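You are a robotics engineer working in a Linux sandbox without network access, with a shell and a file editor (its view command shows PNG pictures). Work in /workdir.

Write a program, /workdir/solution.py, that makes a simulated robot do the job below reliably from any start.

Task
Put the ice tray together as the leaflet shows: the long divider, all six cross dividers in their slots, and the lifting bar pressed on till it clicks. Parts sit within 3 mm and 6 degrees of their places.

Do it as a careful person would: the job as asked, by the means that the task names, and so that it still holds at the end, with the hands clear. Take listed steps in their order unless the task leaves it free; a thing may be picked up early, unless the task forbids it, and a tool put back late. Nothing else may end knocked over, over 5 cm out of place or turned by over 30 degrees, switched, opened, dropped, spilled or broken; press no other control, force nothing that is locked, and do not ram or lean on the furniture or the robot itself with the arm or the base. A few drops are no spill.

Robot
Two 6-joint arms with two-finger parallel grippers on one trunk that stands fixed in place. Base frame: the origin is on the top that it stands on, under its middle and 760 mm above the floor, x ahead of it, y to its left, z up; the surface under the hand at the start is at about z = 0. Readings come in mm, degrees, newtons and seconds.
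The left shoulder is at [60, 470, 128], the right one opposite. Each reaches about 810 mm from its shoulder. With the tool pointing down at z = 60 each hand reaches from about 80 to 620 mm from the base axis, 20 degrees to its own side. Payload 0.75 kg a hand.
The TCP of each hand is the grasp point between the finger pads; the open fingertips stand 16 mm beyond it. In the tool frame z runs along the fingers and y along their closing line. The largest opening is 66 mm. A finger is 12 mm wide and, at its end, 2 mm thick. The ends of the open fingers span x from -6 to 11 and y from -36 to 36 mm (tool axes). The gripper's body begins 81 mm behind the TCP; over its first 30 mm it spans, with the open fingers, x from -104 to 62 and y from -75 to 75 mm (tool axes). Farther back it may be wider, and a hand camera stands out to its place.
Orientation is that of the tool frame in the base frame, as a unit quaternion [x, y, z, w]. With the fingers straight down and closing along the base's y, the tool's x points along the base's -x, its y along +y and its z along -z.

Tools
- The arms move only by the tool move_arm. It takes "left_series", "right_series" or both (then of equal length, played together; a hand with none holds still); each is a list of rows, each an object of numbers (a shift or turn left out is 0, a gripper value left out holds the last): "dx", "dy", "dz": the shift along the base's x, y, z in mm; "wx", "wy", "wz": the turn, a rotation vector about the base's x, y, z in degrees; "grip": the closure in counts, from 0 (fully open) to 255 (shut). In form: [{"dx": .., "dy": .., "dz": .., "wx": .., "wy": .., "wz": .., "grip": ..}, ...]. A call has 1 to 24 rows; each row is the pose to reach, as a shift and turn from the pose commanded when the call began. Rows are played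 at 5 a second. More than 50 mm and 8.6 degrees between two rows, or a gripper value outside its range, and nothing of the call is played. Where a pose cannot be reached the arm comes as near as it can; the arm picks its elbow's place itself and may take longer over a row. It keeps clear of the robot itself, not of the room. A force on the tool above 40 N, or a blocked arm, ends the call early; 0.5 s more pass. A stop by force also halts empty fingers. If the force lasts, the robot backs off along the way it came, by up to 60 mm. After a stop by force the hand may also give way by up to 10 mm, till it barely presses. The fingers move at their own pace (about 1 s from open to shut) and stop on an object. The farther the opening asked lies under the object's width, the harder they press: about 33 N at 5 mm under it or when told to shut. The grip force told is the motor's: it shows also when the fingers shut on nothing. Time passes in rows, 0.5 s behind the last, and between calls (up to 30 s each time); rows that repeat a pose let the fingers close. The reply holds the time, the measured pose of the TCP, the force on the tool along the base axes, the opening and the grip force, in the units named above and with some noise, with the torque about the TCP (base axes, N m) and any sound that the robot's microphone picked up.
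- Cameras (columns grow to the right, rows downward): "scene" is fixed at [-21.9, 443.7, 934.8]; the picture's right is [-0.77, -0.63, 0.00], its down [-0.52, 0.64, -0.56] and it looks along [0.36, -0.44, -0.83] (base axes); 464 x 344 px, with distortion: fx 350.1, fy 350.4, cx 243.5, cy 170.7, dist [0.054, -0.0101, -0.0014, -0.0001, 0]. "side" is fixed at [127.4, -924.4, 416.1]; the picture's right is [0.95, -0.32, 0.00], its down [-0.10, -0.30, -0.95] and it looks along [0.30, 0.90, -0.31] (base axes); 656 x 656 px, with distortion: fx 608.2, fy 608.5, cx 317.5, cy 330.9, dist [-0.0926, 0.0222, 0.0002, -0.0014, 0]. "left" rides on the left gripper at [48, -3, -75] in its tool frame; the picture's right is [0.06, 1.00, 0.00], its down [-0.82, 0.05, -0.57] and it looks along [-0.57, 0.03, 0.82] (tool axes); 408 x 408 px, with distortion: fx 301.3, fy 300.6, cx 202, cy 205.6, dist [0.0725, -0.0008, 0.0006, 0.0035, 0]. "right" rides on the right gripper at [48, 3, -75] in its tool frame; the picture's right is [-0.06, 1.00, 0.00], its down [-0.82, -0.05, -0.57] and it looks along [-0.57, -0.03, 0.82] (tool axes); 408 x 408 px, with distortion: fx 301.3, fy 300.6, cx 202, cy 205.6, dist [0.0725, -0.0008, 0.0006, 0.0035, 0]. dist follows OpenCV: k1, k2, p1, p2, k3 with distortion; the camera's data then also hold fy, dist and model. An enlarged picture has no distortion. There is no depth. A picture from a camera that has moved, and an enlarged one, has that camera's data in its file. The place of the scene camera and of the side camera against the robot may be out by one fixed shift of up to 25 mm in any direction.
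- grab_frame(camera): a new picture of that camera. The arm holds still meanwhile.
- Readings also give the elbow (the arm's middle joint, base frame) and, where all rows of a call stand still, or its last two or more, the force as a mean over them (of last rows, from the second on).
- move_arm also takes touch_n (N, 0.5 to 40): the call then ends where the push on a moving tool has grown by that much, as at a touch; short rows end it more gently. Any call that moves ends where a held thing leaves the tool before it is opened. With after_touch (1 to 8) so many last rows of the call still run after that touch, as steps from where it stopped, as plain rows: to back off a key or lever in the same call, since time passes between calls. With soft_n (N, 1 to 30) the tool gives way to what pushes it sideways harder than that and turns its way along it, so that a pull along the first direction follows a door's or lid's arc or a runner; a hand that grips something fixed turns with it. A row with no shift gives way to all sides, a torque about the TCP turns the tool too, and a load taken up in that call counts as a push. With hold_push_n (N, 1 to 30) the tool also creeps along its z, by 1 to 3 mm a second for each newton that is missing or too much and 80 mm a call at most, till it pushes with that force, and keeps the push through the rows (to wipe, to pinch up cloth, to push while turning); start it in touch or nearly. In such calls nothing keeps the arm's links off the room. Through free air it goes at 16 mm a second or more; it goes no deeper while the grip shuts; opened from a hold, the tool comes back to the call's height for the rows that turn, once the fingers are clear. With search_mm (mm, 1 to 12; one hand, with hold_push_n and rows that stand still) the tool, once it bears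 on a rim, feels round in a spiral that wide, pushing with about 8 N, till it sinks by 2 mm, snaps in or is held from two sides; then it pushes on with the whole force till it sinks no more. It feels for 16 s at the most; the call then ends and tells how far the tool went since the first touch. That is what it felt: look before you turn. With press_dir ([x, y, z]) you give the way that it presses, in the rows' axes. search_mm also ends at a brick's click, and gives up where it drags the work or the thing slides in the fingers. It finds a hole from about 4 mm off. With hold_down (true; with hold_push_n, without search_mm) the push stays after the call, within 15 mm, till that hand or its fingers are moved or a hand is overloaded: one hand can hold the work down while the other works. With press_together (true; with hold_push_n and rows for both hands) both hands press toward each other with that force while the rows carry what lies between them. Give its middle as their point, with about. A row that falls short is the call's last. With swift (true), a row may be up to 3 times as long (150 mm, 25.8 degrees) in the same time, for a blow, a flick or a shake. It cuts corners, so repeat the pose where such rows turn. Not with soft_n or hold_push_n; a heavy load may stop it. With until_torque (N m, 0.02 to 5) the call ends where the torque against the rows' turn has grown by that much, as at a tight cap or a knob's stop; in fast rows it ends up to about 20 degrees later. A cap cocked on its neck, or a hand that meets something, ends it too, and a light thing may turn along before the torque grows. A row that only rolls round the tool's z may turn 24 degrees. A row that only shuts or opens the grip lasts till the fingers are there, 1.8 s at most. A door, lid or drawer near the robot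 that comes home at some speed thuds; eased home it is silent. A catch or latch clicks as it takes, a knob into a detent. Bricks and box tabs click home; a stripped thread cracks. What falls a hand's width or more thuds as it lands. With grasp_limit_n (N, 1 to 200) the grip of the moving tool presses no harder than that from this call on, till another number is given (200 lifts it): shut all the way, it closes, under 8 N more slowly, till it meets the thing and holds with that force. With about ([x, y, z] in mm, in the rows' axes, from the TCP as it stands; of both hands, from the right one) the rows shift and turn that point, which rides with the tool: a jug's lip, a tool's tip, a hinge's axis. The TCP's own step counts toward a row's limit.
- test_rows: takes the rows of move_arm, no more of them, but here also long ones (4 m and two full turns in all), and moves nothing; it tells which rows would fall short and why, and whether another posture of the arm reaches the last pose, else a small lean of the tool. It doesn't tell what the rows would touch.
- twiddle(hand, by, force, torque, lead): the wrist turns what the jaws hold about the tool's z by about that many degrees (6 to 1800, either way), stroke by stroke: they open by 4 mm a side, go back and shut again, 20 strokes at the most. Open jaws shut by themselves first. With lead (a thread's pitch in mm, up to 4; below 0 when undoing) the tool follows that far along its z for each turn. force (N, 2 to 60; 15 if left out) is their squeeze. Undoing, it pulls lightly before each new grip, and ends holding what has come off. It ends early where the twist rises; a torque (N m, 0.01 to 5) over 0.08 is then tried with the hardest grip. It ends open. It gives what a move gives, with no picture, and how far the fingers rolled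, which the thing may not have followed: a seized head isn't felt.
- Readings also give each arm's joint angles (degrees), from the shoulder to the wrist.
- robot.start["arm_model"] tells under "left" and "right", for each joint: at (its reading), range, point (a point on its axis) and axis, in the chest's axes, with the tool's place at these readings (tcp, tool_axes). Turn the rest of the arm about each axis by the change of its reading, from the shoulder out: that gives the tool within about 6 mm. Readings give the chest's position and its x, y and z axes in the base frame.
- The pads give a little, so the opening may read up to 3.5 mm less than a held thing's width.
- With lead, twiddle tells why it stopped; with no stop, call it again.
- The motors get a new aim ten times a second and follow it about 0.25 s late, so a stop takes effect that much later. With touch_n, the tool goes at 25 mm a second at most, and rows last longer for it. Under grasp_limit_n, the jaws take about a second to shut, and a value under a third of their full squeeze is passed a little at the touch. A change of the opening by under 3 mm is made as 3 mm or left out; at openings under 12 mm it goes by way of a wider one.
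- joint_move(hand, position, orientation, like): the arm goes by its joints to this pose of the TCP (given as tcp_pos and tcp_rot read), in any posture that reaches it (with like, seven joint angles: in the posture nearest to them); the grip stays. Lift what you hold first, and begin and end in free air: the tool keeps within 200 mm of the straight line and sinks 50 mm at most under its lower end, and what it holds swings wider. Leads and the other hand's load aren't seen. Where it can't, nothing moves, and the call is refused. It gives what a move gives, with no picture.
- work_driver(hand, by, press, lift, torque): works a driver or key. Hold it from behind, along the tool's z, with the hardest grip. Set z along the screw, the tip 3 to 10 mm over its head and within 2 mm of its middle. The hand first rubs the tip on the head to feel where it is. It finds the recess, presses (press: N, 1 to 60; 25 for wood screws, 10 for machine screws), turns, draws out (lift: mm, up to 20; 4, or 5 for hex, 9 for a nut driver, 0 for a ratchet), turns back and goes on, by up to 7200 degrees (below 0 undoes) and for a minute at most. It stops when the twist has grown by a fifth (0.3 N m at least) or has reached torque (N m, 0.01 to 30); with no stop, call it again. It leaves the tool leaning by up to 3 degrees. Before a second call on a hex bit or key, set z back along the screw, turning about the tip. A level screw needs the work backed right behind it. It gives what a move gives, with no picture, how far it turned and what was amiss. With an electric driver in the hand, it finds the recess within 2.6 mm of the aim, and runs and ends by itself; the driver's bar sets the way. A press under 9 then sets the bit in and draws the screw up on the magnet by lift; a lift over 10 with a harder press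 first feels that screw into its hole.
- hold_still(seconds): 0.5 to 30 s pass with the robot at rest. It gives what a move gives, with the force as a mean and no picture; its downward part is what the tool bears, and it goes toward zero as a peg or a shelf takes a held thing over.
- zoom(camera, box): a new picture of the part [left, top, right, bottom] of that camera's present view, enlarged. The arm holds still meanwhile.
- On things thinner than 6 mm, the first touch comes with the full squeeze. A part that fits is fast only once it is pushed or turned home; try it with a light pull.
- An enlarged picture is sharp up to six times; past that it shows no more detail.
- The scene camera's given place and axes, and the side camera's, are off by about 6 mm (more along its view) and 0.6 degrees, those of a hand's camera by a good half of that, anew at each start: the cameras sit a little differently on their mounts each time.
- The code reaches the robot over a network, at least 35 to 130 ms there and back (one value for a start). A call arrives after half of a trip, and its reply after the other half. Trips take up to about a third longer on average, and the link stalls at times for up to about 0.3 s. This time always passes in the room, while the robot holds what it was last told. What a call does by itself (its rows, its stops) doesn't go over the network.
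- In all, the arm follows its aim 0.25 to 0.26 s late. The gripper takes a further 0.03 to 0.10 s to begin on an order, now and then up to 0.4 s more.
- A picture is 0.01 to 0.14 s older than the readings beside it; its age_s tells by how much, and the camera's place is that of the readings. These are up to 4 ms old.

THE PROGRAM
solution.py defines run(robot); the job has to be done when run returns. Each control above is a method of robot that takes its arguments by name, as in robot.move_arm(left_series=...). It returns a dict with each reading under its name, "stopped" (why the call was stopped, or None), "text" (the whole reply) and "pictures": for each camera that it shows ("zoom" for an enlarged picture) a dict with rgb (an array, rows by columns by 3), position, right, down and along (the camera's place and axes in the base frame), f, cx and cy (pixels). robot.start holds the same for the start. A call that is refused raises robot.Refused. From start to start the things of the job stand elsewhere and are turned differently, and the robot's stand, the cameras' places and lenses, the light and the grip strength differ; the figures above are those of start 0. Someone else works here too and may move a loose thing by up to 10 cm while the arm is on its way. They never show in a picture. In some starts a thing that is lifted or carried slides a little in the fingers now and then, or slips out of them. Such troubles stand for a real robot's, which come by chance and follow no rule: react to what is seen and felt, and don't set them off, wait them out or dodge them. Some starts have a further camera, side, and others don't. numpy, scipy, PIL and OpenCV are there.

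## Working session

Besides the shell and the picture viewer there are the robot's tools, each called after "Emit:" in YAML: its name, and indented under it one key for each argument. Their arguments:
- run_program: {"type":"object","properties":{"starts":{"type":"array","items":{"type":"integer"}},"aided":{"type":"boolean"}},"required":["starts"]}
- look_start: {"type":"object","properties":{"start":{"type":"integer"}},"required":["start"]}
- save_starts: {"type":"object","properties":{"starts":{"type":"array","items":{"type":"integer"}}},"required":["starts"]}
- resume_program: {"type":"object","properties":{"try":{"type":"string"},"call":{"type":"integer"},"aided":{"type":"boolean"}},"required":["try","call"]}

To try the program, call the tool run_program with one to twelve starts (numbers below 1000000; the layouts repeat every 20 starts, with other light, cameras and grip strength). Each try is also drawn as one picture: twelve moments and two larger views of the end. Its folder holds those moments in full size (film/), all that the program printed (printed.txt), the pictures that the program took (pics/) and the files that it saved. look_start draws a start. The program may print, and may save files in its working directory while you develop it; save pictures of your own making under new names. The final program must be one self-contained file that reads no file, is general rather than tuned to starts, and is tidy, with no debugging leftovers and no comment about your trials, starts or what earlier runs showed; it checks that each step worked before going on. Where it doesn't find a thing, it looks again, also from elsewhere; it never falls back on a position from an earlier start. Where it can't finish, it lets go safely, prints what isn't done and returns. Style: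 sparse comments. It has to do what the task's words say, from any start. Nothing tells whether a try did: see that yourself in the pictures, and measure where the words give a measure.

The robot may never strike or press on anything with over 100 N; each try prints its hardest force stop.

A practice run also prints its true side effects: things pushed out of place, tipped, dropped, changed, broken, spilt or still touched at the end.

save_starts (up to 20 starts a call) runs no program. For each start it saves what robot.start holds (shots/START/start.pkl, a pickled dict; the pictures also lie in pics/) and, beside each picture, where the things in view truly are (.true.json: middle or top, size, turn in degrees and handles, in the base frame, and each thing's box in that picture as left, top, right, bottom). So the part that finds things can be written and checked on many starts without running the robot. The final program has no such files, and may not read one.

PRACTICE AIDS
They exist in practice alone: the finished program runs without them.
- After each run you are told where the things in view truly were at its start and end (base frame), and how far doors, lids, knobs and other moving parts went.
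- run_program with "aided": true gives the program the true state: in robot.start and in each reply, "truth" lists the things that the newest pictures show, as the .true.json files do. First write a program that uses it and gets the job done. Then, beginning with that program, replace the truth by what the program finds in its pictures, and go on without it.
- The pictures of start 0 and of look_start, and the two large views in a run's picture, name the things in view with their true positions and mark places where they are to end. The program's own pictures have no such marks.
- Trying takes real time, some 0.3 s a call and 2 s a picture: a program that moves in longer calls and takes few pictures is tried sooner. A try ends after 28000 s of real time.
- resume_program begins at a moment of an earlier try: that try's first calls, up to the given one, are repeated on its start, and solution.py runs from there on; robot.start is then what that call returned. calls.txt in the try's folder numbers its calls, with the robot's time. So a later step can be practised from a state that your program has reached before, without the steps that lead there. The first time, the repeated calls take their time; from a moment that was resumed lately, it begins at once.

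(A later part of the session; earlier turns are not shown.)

Emit:
run_program:
  starts: [220,221,222,223,224,225,226,227,228,229]

```text
start 220: the program ran to its end; ended at 624 s after 424 calls; force stops 0; side effects: none; picture: runs/055_start220/film.png
truly, at the start (base frame, mm): ice tray middle [314.0, 22.0, 18.0], turned -86.0 degrees; long divider middle [334.0, -292.0, 31.0], turned -92.0 degrees; cross divider middle [308.0, 405.0, 34.0], turned 0.0 degrees; cross divider middle [308.0, 367.0, 34.0], turned 0.0 degrees; cross divider middle [308.0, 329.0, 34.0], turned 0.0 degrees; cross divider middle [308.0, 291.0, 34.0], turned 0.0 degrees; cross divider middle [308.0, 253.0, 34.0], turned 0.0 degrees; cross divider middle [308.0, 215.0, 34.0], turned 0.0 degrees; lifting bar middle [274.0, -290.0, 34.0], turned -92.0 degrees; divider rack middle [308.0, 310.0, 11.0], turned -90.0 degrees; drying board middle [304.0, -291.0, 11.0], turned -92.0 degrees; coffee mill crank middle [650.0, 36.0, 237.0], turned to 0.0 degrees (shut 0.0, open 360.0); nutcracker lever middle [667.0, 462.0, 200.0], turned to 100.0 degrees (shut 0.0, open 100.0); crisper box middle [475.0, 606.0, 86.0], turned -90.0 degrees
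truly, at the end (base frame, mm): ice tray middle [309.0, 26.0, 18.0], turned -84.0 degrees; long divider middle [308.0, 26.0, 25.0], turned -84.0 degrees; cross divider middle [300.0, 111.0, 28.0], turned 6.0 degrees; cross divider middle [303.0, 77.0, 28.0], turned 6.0 degrees; cross divider middle [307.0, 43.0, 28.0], turned 6.0 degrees; cross divider middle [310.0, 9.0, 28.0], turned 6.0 degrees; cross divider middle [314.0, -25.0, 28.0], turned -174.0 degrees; cross divider middle [317.0, -58.0, 28.0], turned -174.0 degrees; lifting bar middle [308.0, 26.0, 50.0], turned -84.0 degrees; drying board middle [303.0, -291.0, 11.0], turned -92.0 degrees; divider rack middle [307.0, 315.0, 11.0], turned -90.0 degrees
truly, parts that move: coffee mill crank turns from 0 (shut) to 360 (open) degrees: 0 at the start, 0 to 0 on the way, 0 at the end; nutcracker lever turns from 0 (shut) to 100 (open) degrees: 100 at the start, 100 to 100 on the way, 100 at the end
The ice tray is assembled.

start 221: the program ran to its end; ended at 752 s after 507 calls; force stops 0; side effects: none; picture: runs/055_start221/film.png
truly, at the start (base frame, mm): ice tray middle [270.0, -20.0, 18.0], turned -97.0 degrees; long divider middle [338.0, -310.0, 31.0], turned -90.0 degrees; cross divider middle [308.0, 355.0, 34.0], turned 0.0 degrees; cross divider middle [308.0, 317.0, 34.0], turned 0.0 degrees; cross divider middle [308.0, 279.0, 34.0], turned 0.0 degrees; cross divider middle [308.0, 241.0, 34.0], turned 0.0 degrees; cross divider middle [308.0, 203.0, 34.0], turned 0.0 degrees; cross divider middle [308.0, 165.0, 34.0], turned 0.0 degrees; lifting bar middle [232.0, -356.0, 11.0], turned 90.0 degrees; divider rack middle [308.0, 260.0, 11.0], turned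 -90.0 degrees; coffee mill crank middle [650.0, -14.0, 237.0], turned to 0.0 degrees (shut 0.0, open 360.0); drying board middle [308.0, -310.0, 11.0], turned -90.0 degrees; nutcracker middle [527.0, 412.0, 29.0], turned -90.0 degrees; nutcracker lever middle [667.0, 412.0, 200.0], turned to 100.0 degrees (shut 0.0, open 100.0); crisper box middle [475.0, 556.0, 86.0], turned -90.0 degrees; ice tray leaflet middle [632.0, -336.0, 133.0], turned -96.0 degrees
truly, at the end (base frame, mm): ice tray middle [268.0, -18.0, 18.0], turned -98.0 degrees; long divider middle [268.0, -18.0, 25.0], turned -98.0 degrees; cross divider middle [280.0, 66.0, 28.0], turned 172.0 degrees; cross divider middle [275.0, 32.0, 28.0], turned 172.0 degrees; cross divider middle [271.0, -1.0, 28.0], turned -8.0 degrees; cross divider middle [266.0, -35.0, 28.0], turned -8.0 degrees; cross divider middle [261.0, -69.0, 28.0], turned -8.0 degrees; cross divider middle [256.0, -102.0, 28.0], turned -8.0 degrees; lifting bar middle [268.0, -18.0, 50.0], turned -98.0 degrees; divider rack middle [308.0, 263.0, 11.0], turned -90.0 degrees; drying board middle [308.0, -310.0, 11.0], turned -90.0 degrees
truly, parts that move: coffee mill crank turns from 0 (shut) to 360 (open) degrees: 0 at the start, 0 to 0 on the way, 0 at the end; nutcracker lever turns from 0 (shut) to 100 (open) degrees: 100 at the start, 100 to 100 on the way, 100 at the end
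The ice tray is assembled.

start 222: the program ran to its end; ended at 731 s after 481 calls; force stops 0; side effects: none; picture: runs/055_start222/film.png
truly, at the start (base frame, mm): ice tray middle [309.0, -7.0, 18.0], turned -106.0 degrees; long divider middle [338.0, -310.0, 31.0], turned -90.0 degrees; cross divider middle [308.0, 355.0, 34.0], turned 0.0 degrees; cross divider middle [308.0, 317.0, 34.0], turned 0.0 degrees; cross divider middle [308.0, 279.0, 34.0], turned 0.0 degrees; cross divider middle [308.0, 241.0, 34.0], turned 0.0 degrees; cross divider middle [308.0, 203.0, 34.0], turned 0.0 degrees; cross divider middle [308.0, 165.0, 34.0], turned 0.0 degrees; lifting bar middle [226.0, -276.0, 12.0], turned -110.0 degrees; divider rack middle [308.0, 260.0, 11.0], turned -90.0 degrees; coffee mill crank middle [650.0, -14.0, 237.0], turned to 0.0 degrees (shut 0.0, open 360.0); drying board middle [308.0, -310.0, 11.0], turned -90.0 degrees; nutcracker lever middle [667.0, 412.0, 200.0], turned to 100.0 degrees (shut 0.0, open 100.0)
truly, at the end (base frame, mm): ice tray middle [294.0, -12.0, 18.0], turned -106.0 degrees; long divider middle [293.0, -12.0, 25.0], turned -106.0 degrees; cross divider middle [317.0, 70.0, 28.0], turned 163.0 degrees; cross divider middle [308.0, 37.0, 28.0], turned 164.0 degrees; cross divider middle [298.0, 4.0, 28.0], turned -16.0 degrees; cross divider middle [289.0, -29.0, 28.0], turned -16.0 degrees; cross divider middle [279.0, -61.0, 28.0], turned -16.0 degrees; cross divider middle [270.0, -94.0, 28.0], turned -16.0 degrees; lifting bar middle [293.0, -12.0, 50.0], turned -106.0 degrees; divider rack middle [308.0, 260.0, 11.0], turned -90.0 degrees; drying board middle [308.0, -310.0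, 11.0], turned -90.0 degrees
truly, parts that move: coffee mill crank turns from 0 (shut) to 360 (open) degrees: 0 at the start, 0 to 0 on the way, 0 at the end; nutcracker lever turns from 0 (shut) to 100 (open) degrees: 100 at the start, 100 to 100 on the way, 100 at the end
The ice tray is assembled.

start 223: the program ran to its end; ended at 637 s after 443 calls; force stops 0; side effects: none; picture: runs/055_start223/film.png
truly, at the start (base frame, mm): ice tray middle [341.0, -41.0, 18.0], turned 3.0 degrees; long divider middle [333.0, -313.0, 31.0], turned -88.0 degrees; cross divider middle [306.0, 335.0, 34.0], turned 2.0 degrees; cross divider middle [307.0, 297.0, 34.0], turned 2.0 degrees; cross divider middle [309.0, 259.0, 34.0], turned 2.0 degrees; cross divider middle [310.0, 222.0, 34.0], turned 2.0 degrees; cross divider middle [311.0, 184.0, 34.0], turned 2.0 degrees; cross divider middle [312.0, 146.0, 34.0], turned 2.0 degrees; lifting bar middle [231.0, -361.0, 12.0], turned 92.0 degrees; divider rack middle [309.0, 240.0, 11.0], turned -88.0 degrees; coffee mill crank middle [650.0, -14.0, 237.0], turned to 0.0 degrees (shut 0.0, open 360.0); drying board middle [303.0, -314.0, 11.0], turned -88.0 degrees; ice tray leaflet middle [646.0, -271.0, 133.0], turned -85.0 degrees; nutcracker middle [527.0, 412.0, 29.0], turned -90.0 degrees; nutcracker lever middle [667.0, 412.0, 200.0], turned to 100.0 degrees (shut 0.0, open 100.0)
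truly, at the end (base frame, mm): ice tray middle [340.0, -38.0, 18.0], turned 3.0 degrees; long divider middle [341.0, -38.0, 25.0], turned -177.0 degrees; cross divider middle [425.0, -33.0, 28.0], turned 93.0 degrees; cross divider middle [391.0, -35.0, 28.0], turned 93.0 degrees; cross divider middle [357.0, -37.0, 28.0], turned -87.0 degrees; cross divider middle [324.0, -39.0, 28.0], turned -87.0 degrees; cross divider middle [289.0, -41.0, 28.0], turned -87.0 degrees; cross divider middle [255.0, -43.0, 28.0], turned -87.0 degrees; lifting bar middle [341.0, -38.0, 50.0], turned -177.0 degrees; drying board middle [303.0, -314.0, 11.0], turned -88.0 degrees; divider rack middle [309.0, 241.0, 11.0], turned -88.0 degrees; folded white t-shirt middle [271.0, -370.0, -174.0], turned -89.0 degrees
truly, parts that move: coffee mill crank turns from 0 (shut) to 360 (open) degrees: 0 at the start, 0 to 0 on the way, 0 at the end; nutcracker lever turns from 0 (shut) to 100 (open) degrees: 100 at the start, 100 to 100 on the way, 100 at the end
The ice tray is assembled.

start 224: the program ran to its end; ended at 705 s after 468 calls; force stops 0; side effects: none; picture: runs/055_start224/film.png
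truly, at the start (base frame, mm): ice tray middle [331.0, -7.0, 18.0], turned -59.0 degrees; long divider middle [330.0, -294.0, 31.0], turned -89.0 degrees; cross divider middle [308.0, 355.0, 34.0], turned 0.0 degrees; cross divider middle [308.0, 317.0, 34.0], turned 0.0 degrees; cross divider middle [308.0, 279.0, 34.0], turned 0.0 degrees; cross divider middle [308.0, 241.0, 34.0], turned 0.0 degrees; cross divider middle [308.0, 203.0, 34.0], turned 0.0 degrees; cross divider middle [308.0, 165.0, 34.0], turned 0.0 degrees; lifting bar middle [270.0, -295.0, 34.0], turned -89.0 degrees; divider rack middle [308.0, 260.0, 11.0], turned -90.0 degrees; coffee mill crank middle [650.0, -14.0, 237.0], turned to 0.0 degrees (shut 0.0, open 360.0); drying board middle [300.0, -294.0, 11.0], turned -89.0 degrees; ice tray leaflet middle [634.0, -233.0, 133.0], turned -97.0 degrees; nutcracker middle [527.0, 412.0, 29.0], turned -90.0 degrees; nutcracker lever middle [667.0, 412.0, 200.0], turned to 100.0 degrees (shut 0.0, open 100.0); crisper box middle [475.0, 556.0, 86.0], turned -90.0 degrees
truly, at the end (base frame, mm): ice tray middle [331.0, -9.0, 18.0], turned -58.0 degrees; long divider middle [331.0, -9.0, 25.0], turned -58.0 degrees; cross divider middle [287.0, 63.0, 28.0], turned 32.0 degrees; cross divider middle [305.0, 35.0, 28.0], turned 32.0 degrees; cross divider middle [322.0, 6.0, 28.0], turned -148.0 degrees; cross divider middle [340.0, -23.0, 28.0], turned -148.0 degrees; cross divider middle [358.0, -52.0, 28.0], turned -148.0 degrees; cross divider middle [376.0, -81.0, 28.0], turned -148.0 degrees; lifting bar middle [331.0, -9.0, 50.0], turned -58.0 degrees; drying board middle [299.0, -294.0, 11.0], turned -89.0 degrees; divider rack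 middle [308.0, 264.0, 11.0], turned -90.0 degrees; nutcracker lever middle [667.0, 412.0, 200.0], turned to 100.0 degrees (shut 0.0, open 100.0); nutcracker middle [527.0, 412.0, 29.0], turned -90.0 degrees; coffee mill crank middle [650.0, -14.0, 237.0], turned to 0.0 degrees (shut 0.0, open 360.0); crisper box middle [475.0, 556.0, 86.0], turned -90.0 degrees; ice tray leaflet middle [634.0, -233.0, 133.0], turned -97.0 degrees
truly, parts that move: coffee mill crank turns from 0 (shut) to 360 (open) degrees: 0 at the start, 0 to 0 on the way, 0 at the end; nutcracker lever turns from 0 (shut) to 100 (open) degrees: 100 at the start, 100 to 100 on the way, 100 at the end
The ice tray is assembled.

start 225: the program ran to its end; ended at 632 s after 415 calls; force stops 0; side effects: none; picture: runs/055_start225/film.png
truly, at the start (base frame, mm): ice tray middle [339.0, -9.0, 18.0], turned -135.0 degrees; long divider middle [338.0, -310.0, 31.0], turned -90.0 degrees; cross divider middle [308.0, 355.0, 34.0], turned 0.0 degrees; cross divider middle [308.0, 317.0, 34.0], turned 0.0 degrees; cross divider middle [308.0, 279.0, 34.0], turned 0.0 degrees; cross divider middle [308.0, 241.0, 34.0], turned 0.0 degrees; cross divider middle [308.0, 203.0, 34.0], turned 0.0 degrees; cross divider middle [308.0, 165.0, 34.0], turned 0.0 degrees; lifting bar middle [278.0, -310.0, 34.0], turned -90.0 degrees; coffee mill crank middle [650.0, -14.0, 237.0], turned to 0.0 degrees (shut 0.0, open 360.0); divider rack middle [308.0, 260.0, 11.0], turned -90.0 degrees; drying board middle [308.0, -310.0, 11.0], turned -90.0 degrees; nutcracker lever middle [667.0, 412.0, 200.0], turned to 100.0 degrees (shut 0.0, open 100.0); crisper box middle [475.0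, 556.0, 86.0], turned -90.0 degrees; nutcracker middle [527.0, 412.0, 29.0], turned -90.0 degrees; ice tray leaflet middle [631.0, -353.0, 133.0], turned -87.0 degrees
truly, at the end (base frame, mm): ice tray middle [332.0, -8.0, 18.0], turned -134.0 degrees; long divider middle [332.0, -9.0, 25.0], turned -134.0 degrees; cross divider middle [391.0, 53.0, 28.0], turned 136.0 degrees; cross divider middle [367.0, 28.0, 28.0], turned 137.0 degrees; cross divider middle [344.0, 4.0, 28.0], turned -44.0 degrees; cross divider middle [320.0, -21.0, 28.0], turned -44.0 degrees; cross divider middle [297.0, -46.0, 28.0], turned -44.0 degrees; cross divider middle [274.0, -70.0, 28.0], turned -44.0 degrees; lifting bar middle [332.0, -9.0, 50.0], turned -134.0 degrees; divider rack middle [308.0, 259.0, 11.0], turned -90.0 degrees; drying board middle [308.0, -310.0, 11.0], turned -90.0 degrees; ice tray leaflet middle [631.0, -353.0, 133.0], turned -87.0 degrees; nutcracker middle [527.0, 412.0, 29.0], turned -90.0 degrees; coffee mill crank middle [650.0, -14.0, 237.0], turned to 0.0 degrees (shut 0.0, open 360.0); nutcracker lever middle [667.0, 412.0, 200.0], turned to 100.0 degrees (shut 0.0, open 100.0); crisper box middle [475.0, 556.0, 86.0], turned -90.0 degrees
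truly, parts that move: coffee mill crank turns from 0 (shut) to 360 (open) degrees: 0 at the start, 0 to 0 on the way, 0 at the end; nutcracker lever turns from 0 (shut) to 100 (open) degrees: 100 at the start, 100 to 100 on the way, 100 at the end
The ice tray is assembled.

start 226: the program ran to its end; ended at 642 s after 426 calls; force stops 0; side effects: none; picture: runs/055_start226/film.png
truly, at the start (base frame, mm): ice tray middle [342.0, 77.0, 18.0], turned 161.0 degrees; long divider middle [338.0, -260.0, 31.0], turned -90.0 degrees; cross divider middle [308.0, 405.0, 34.0], turned 0.0 degrees; cross divider middle [308.0, 367.0, 34.0], turned 0.0 degrees; cross divider middle [308.0, 329.0, 34.0], turned 0.0 degrees; cross divider middle [308.0, 291.0, 34.0], turned 0.0 degrees; cross divider middle [308.0, 253.0, 34.0], turned 0.0 degrees; cross divider middle [308.0, 215.0, 34.0], turned 0.0 degrees; lifting bar middle [278.0, -260.0, 34.0], turned -90.0 degrees; divider rack middle [308.0, 310.0, 11.0], turned -90.0 degrees; crisper box middle [475.0, 606.0, 86.0], turned -90.0 degrees; nutcracker lever middle [667.0, 462.0, 200.0], turned to 100.0 degrees (shut 0.0, open 100.0); drying board middle [308.0, -260.0, 11.0], turned -90.0 degrees; nutcracker middle [527.0, 462.0, 29.0], turned -90.0 degrees; coffee mill crank middle [650.0, 36.0, 237.0], turned to 0.0 degrees (shut 0.0, open 360.0); ice tray leaflet middle [656.0, -203.0, 133.0], turned -87.0 degrees
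truly, at the end (base frame, mm): ice tray middle [348.0, 79.0, 18.0], turned 160.0 degrees; long divider middle [349.0, 78.0, 25.0], turned -20.0 degrees; cross divider middle [268.0, 107.0, 28.0], turned 70.0 degrees; cross divider middle [300.0, 96.0, 28.0], turned 70.0 degrees; cross divider middle [332.0, 84.0, 28.0], turned 70.0 degrees; cross divider middle [365.0, 73.0, 28.0], turned 70.0 degrees; cross divider middle [396.0, 61.0, 28.0], turned -110.0 degrees; cross divider middle [428.0, 50.0, 28.0], turned -110.0 degrees; lifting bar middle [349.0, 78.0, 50.0], turned -20.0 degrees; divider rack middle [308.0, 311.0, 11.0], turned -90.0 degrees; drying board middle [309.0, -260.0, 11.0], turned -90.0 degrees; ice tray leaflet middle [656.0, -203.0, 133.0], turned -87.0 degrees; coffee mill crank middle [650.0, 36.0, 237.0], turned to 0.0 degrees (shut 0.0, open 360.0); crisper box middle [475.0, 606.0, 86.0], turned -90.0 degrees; nutcracker middle [527.0, 462.0, 29.0], turned -90.0 degrees; nutcracker lever middle [667.0, 462.0, 200.0], turned to 100.0 degrees (shut 0.0, open 100.0)
truly, parts that move: nutcracker lever turns from 0 (shut) to 100 (open) degrees: 100 at the start, 100 to 100 on the way, 100 at the end; coffee mill crank turns from 0 (shut) to 360 (open) degrees: 0 at the start, 0 to 0 on the way, 0 at the end
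The ice tray is assembled.

start 227: the program ran to its end; ended at 640 s after 438 calls; force stops 0; side effects: none; picture: runs/055_start227/film.png
truly, at the start (base frame, mm): ice tray middle [341.0, -30.0, 18.0], turned -37.0 degrees; long divider middle [330.0, -294.0, 31.0], turned -90.0 degrees; cross divider middle [283.0, 320.0, 34.0], turned 4.0 degrees; cross divider middle [286.0, 282.0, 34.0], turned 4.0 degrees; cross divider middle [289.0, 244.0, 34.0], turned 4.0 degrees; cross divider middle [292.0, 206.0, 34.0], turned 4.0 degrees; cross divider middle [295.0, 169.0, 34.0], turned 4.0 degrees; cross divider middle [298.0, 131.0, 34.0], turned 4.0 degrees; lifting bar middle [270.0, -294.0, 34.0], turned -90.0 degrees; divider rack middle [290.0, 225.0, 11.0], turned -86.0 degrees; coffee mill crank middle [650.0, -14.0, 237.0], turned to 0.0 degrees (shut 0.0, open 360.0); drying board middle [300.0, -294.0, 11.0], turned -90.0 degrees; nutcracker middle [527.0, 412.0, 29.0], turned -90.0 degrees; nutcracker lever middle [667.0, 412.0, 200.0], turned to 100.0 degrees (shut 0.0, open 100.0); crisper box middle [475.0, 556.0, 86.0], turned -90.0 degrees; ice tray leaflet middle [634.0, -319.0, 133.0], turned -82.0 degrees
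truly, at the end (base frame, mm): ice tray middle [346.0, -34.0, 18.0], turned -35.0 degrees; long divider middle [346.0, -34.0, 25.0], turned -35.0 degrees; cross divider middle [276.0, 15.0, 28.0], turned 55.0 degrees; cross divider middle [304.0, -4.0, 28.0], turned 54.0 degrees; cross divider middle [332.0, -24.0, 28.0], turned -125.0 degrees; cross divider middle [360.0, -44.0, 28.0], turned -125.0 degrees; cross divider middle [387.0, -64.0, 28.0], turned -126.0 degrees; cross divider middle [415.0, -83.0, 28.0], turned -126.0 degrees; lifting bar middle [346.0, -34.0, 50.0], turned -35.0 degrees; divider rack middle [290.0, 230.0, 11.0], turned -85.0 degrees; drying board middle [300.0, -294.0, 11.0], turned -90.0 degrees; ice tray leaflet middle [634.0, -319.0, 133.0], turned -82.0 degrees; coffee mill crank middle [650.0, -14.0, 237.0], turned to 0.0 degrees (shut 0.0, open 360.0); nutcracker middle [527.0, 412.0, 29.0], turned -90.0 degrees; nutcracker lever middle [667.0, 412.0, 200.0], turned to 100.0 degrees (shut 0.0, open 100.0); crisper box middle [475.0, 556.0, 86.0], turned -90.0 degrees
truly, parts that move: coffee mill crank turns from 0 (shut) to 360 (open) degrees: 0 at the start, 0 to 0 on the way, 0 at the end; nutcracker lever turns from 0 (shut) to 100 (open) degrees: 100 at the start, 100 to 100 on the way, 100 at the end
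The ice tray is assembled.

start 228: the program ran to its end; ended at 674 s after 421 calls; force stops 0; side effects: none; picture: runs/055_start228/film.png
truly, at the start (base frame, mm): ice tray middle [338.0, -49.0, 18.0], turned 149.0 degrees; long divider middle [330.0, -324.0, 31.0], turned -93.0 degrees; cross divider middle [302.0, 345.0, 34.0], turned 2.0 degrees; cross divider middle [303.0, 307.0, 34.0], turned 2.0 degrees; cross divider middle [305.0, 269.0, 34.0], turned 2.0 degrees; cross divider middle [307.0, 231.0, 34.0], turned 2.0 degrees; cross divider middle [308.0, 193.0, 34.0], turned 2.0 degrees; cross divider middle [310.0, 155.0, 34.0], turned 2.0 degrees; lifting bar middle [270.0, -320.0, 34.0], turned -93.0 degrees; divider rack middle [306.0, 250.0, 11.0], turned -88.0 degrees; coffee mill crank middle [650.0, -14.0, 237.0], turned to 0.0 degrees (shut 0.0, open 360.0); drying board middle [300.0, -322.0, 11.0], turned -93.0 degrees; ice tray leaflet middle [639.0, -283.0, 133.0], turned -96.0 degrees; nutcracker lever middle [667.0, 412.0, 200.0], turned to 100.0 degrees (shut 0.0, open 100.0)
truly, at the end (base frame, mm): ice tray middle [352.0, -48.0, 18.0], turned 151.0 degrees; long divider middle [352.0, -48.0, 25.0], turned 151.0 degrees; cross divider middle [427.0, -89.0, 28.0], turned 61.0 degrees; cross divider middle [397.0, -73.0, 28.0], turned 61.0 degrees; cross divider middle [368.0, -57.0, 28.0], turned -119.0 degrees; cross divider middle [337.0, -40.0, 28.0], turned -119.0 degrees; cross divider middle [307.0, -24.0, 28.0], turned -118.0 degrees; cross divider middle [277.0, -8.0, 28.0], turned -119.0 degrees; lifting bar middle [352.0, -49.0, 50.0], turned 151.0 degrees; divider rack middle [306.0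, 251.0, 11.0], turned -87.0 degrees; drying board middle [300.0, -322.0, 11.0], turned -93.0 degrees; ice tray leaflet middle [639.0, -283.0, 133.0], turned -96.0 degrees; coffee mill crank middle [650.0, -14.0, 237.0], turned to 0.0 degrees (shut 0.0, open 360.0); folded white t-shirt middle [271.0, -370.0, -174.0], turned -89.0 degrees; nutcracker middle [527.0, 412.0, 29.0], turned -90.0 degrees
truly, parts that move: coffee mill crank turns from 0 (shut) to 360 (open) degrees: 0 at the start, 0 to 0 on the way, 0 at the end; nutcracker lever turns from 0 (shut) to 100 (open) degrees: 100 at the start, 100 to 100 on the way, 100 at the end
The ice tray is assembled.

start 229: the program ran to its end; ended at 673 s after 463 calls; force stops 0; side effects: none; picture: runs/055_start229/film.png
truly, at the start (base frame, mm): ice tray middle [258.0, -20.0, 18.0], turned -90.0 degrees; long divider middle [276.0, -311.0, 31.0], turned -86.0 degrees; cross divider middle [258.0, 345.0, 34.0], turned 1.0 degrees; cross divider middle [259.0, 307.0, 34.0], turned 1.0 degrees; cross divider middle [259.0, 269.0, 34.0], turned 1.0 degrees; cross divider middle [260.0, 231.0, 34.0], turned 1.0 degrees; cross divider middle [260.0, 193.0, 34.0], turned 1.0 degrees; cross divider middle [261.0, 155.0, 34.0], turned 1.0 degrees; lifting bar middle [316.0, -328.0, 13.0], turned 94.0 degrees; coffee mill crank middle [600.0, -14.0, 237.0], turned to 0.0 degrees (shut 0.0, open 360.0); divider rack middle [259.0, 250.0, 11.0], turned -89.0 degrees; nutcracker lever middle [617.0, 412.0, 200.0], turned to 100.0 degrees (shut 0.0, open 100.0); nutcracker middle [477.0, 412.0, 29.0], turned -90.0 degrees; drying board middle [246.0, -313.0, 11.0], turned -86.0 degrees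; ice tray leaflet middle [599.0, -308.0, 133.0], turned -86.0 degrees; crisper box middle [493.0, 573.0, 86.0], turned -90.0 degrees
truly, at the end (base frame, mm): ice tray middle [249.0, -18.0, 18.0], turned -90.0 degrees; long divider middle [249.0, -17.0, 25.0], turned -90.0 degrees; cross divider middle [248.0, 67.0, 28.0], turned -180.0 degrees; cross divider middle [249.0, 33.0, 28.0], turned -180.0 degrees; cross divider middle [249.0, -1.0, 28.0], turned -180.0 degrees; cross divider middle [249.0, -35.0, 28.0], turned 0.0 degrees; cross divider middle [249.0, -69.0, 28.0], turned 0.0 degrees; cross divider middle [250.0, -103.0, 28.0], turned 0.0 degrees; lifting bar middle [249.0, -17.0, 50.0], turned -90.0 degrees; divider rack middle [260.0, 252.0, 11.0], turned -89.0 degrees; drying board middle [246.0, -313.0, 11.0], turned -86.0 degrees
truly, parts that move: coffee mill crank turns from 0 (shut) to 360 (open) degrees: 0 at the start, 0 to 0 on the way, 0 at the end; nutcracker lever turns from 0 (shut) to 100 (open) degrees: 100 at the start, 100 to 100 on the way, 100 at the end
The ice tray is assembled.
```

```bash
cd /workdir && cat exp/ends.py; python3 exp/ends.py <<'E'
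220:309,26,-84;308,26,-84;300,111,6;303,77,6;307,43,6;310,9,6;314,-25,-174;317,-58,-174;308,26,-84
221:268,-18,-98;268,-18,-98;280,66,172;275,32,172;271,-1,-8;266,-35,-8;261,-69,-8;256,-102,-8;268,-18,-98
222:294,-12,-106;293,-12,-106;317,70,163;308,37,164;298,4,-16;289,-29,-16;279,-61,-16;270,-94,-16;293,-12,-106
223:340,-38,3;341,-38,-177;425,-33,93;391,-35,93;357,-37,-87;324,-39,-87;289,-41,-87;255,-43,-87;341,-38,-177
224:331,-9,-58;331,-9,-58;287,63,32;305,35,32;322,6,-148;340,-23,-148;358,-52,-148;376,-81,-148;331,-9,-58
225:332,-8,-134;332,-9,-134;391,53,136;367,28,137;344,4,-44;320,-21,-44;297,-46,-44;274,-70,-44;332,-9,-134
226:348,79,160;349,78,-20;268,107,70;300,96,70;332,84,70;365,73,70;396,61,-110;428,50,-110;349,78,-20
227:346,-34,-35;346,-34,-35;276,15,55;304,-4,54;332,-24,-125;360,-44,-125;387,-64,-126;415,-83,-126;346,-34,-35
228:352,-48,151;352,-48,151;427,-89,61;397,-73,61;368,-57,-119;337,-40,-119;307,-24,-118;277,-8,-119;352,-49,151
229:249,-18,-90;249,-17,-90;248,67,-180;249,33,-180;249,-1,-180;249,-35,0;249,-69,0;250,-103,0;249,-17,-90
E
```

```text
import numpy as np,sys
def check(text):
    for line in text.strip().splitlines():
        name,rest=line.split(':'); P=np.array([[float(v) for v in p.split(',')] for p in rest.split(';')])
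        a=np.radians(P[0,2]); R=np.array([[np.cos(a),np.sin(a)],[-np.sin(a),np.cos(a)]])
        L=(P[1:,:2]-P[0,:2])@R.T; yaw=P[1:,2]-P[0,2]
        order=np.argsort(L[1:7,0]); L[1:7]=L[1:7][order]; L[1:7,0]-=(np.arange(6)-2.5)*34; yaw[1:7]-=90
        print(name,'worst offset %.1f mm, worst turn %.0f deg'%(np.linalg.norm(L,axis=1).max(),np.abs((yaw+90)%180-90).max()))
check(sys.stdin.read())
220 worst offset 1.0 mm, worst turn 0 deg
221 worst offset 0.7 mm, worst turn 0 deg
222 worst offset 1.0 mm, worst turn 1 deg
223 worst offset 1.0 mm, worst turn 0 deg
224 worst offset 1.3 mm, worst turn 0 deg
225 worst offset 1.4 mm, worst turn 1 deg
226 worst offset 1.4 mm, worst turn 0 deg
227 worst offset 1.1 mm, worst turn 1 deg
228 worst offset 1.4 mm, worst turn 1 deg
229 worst offset 1.0 mm, worst turn 0 deg
```

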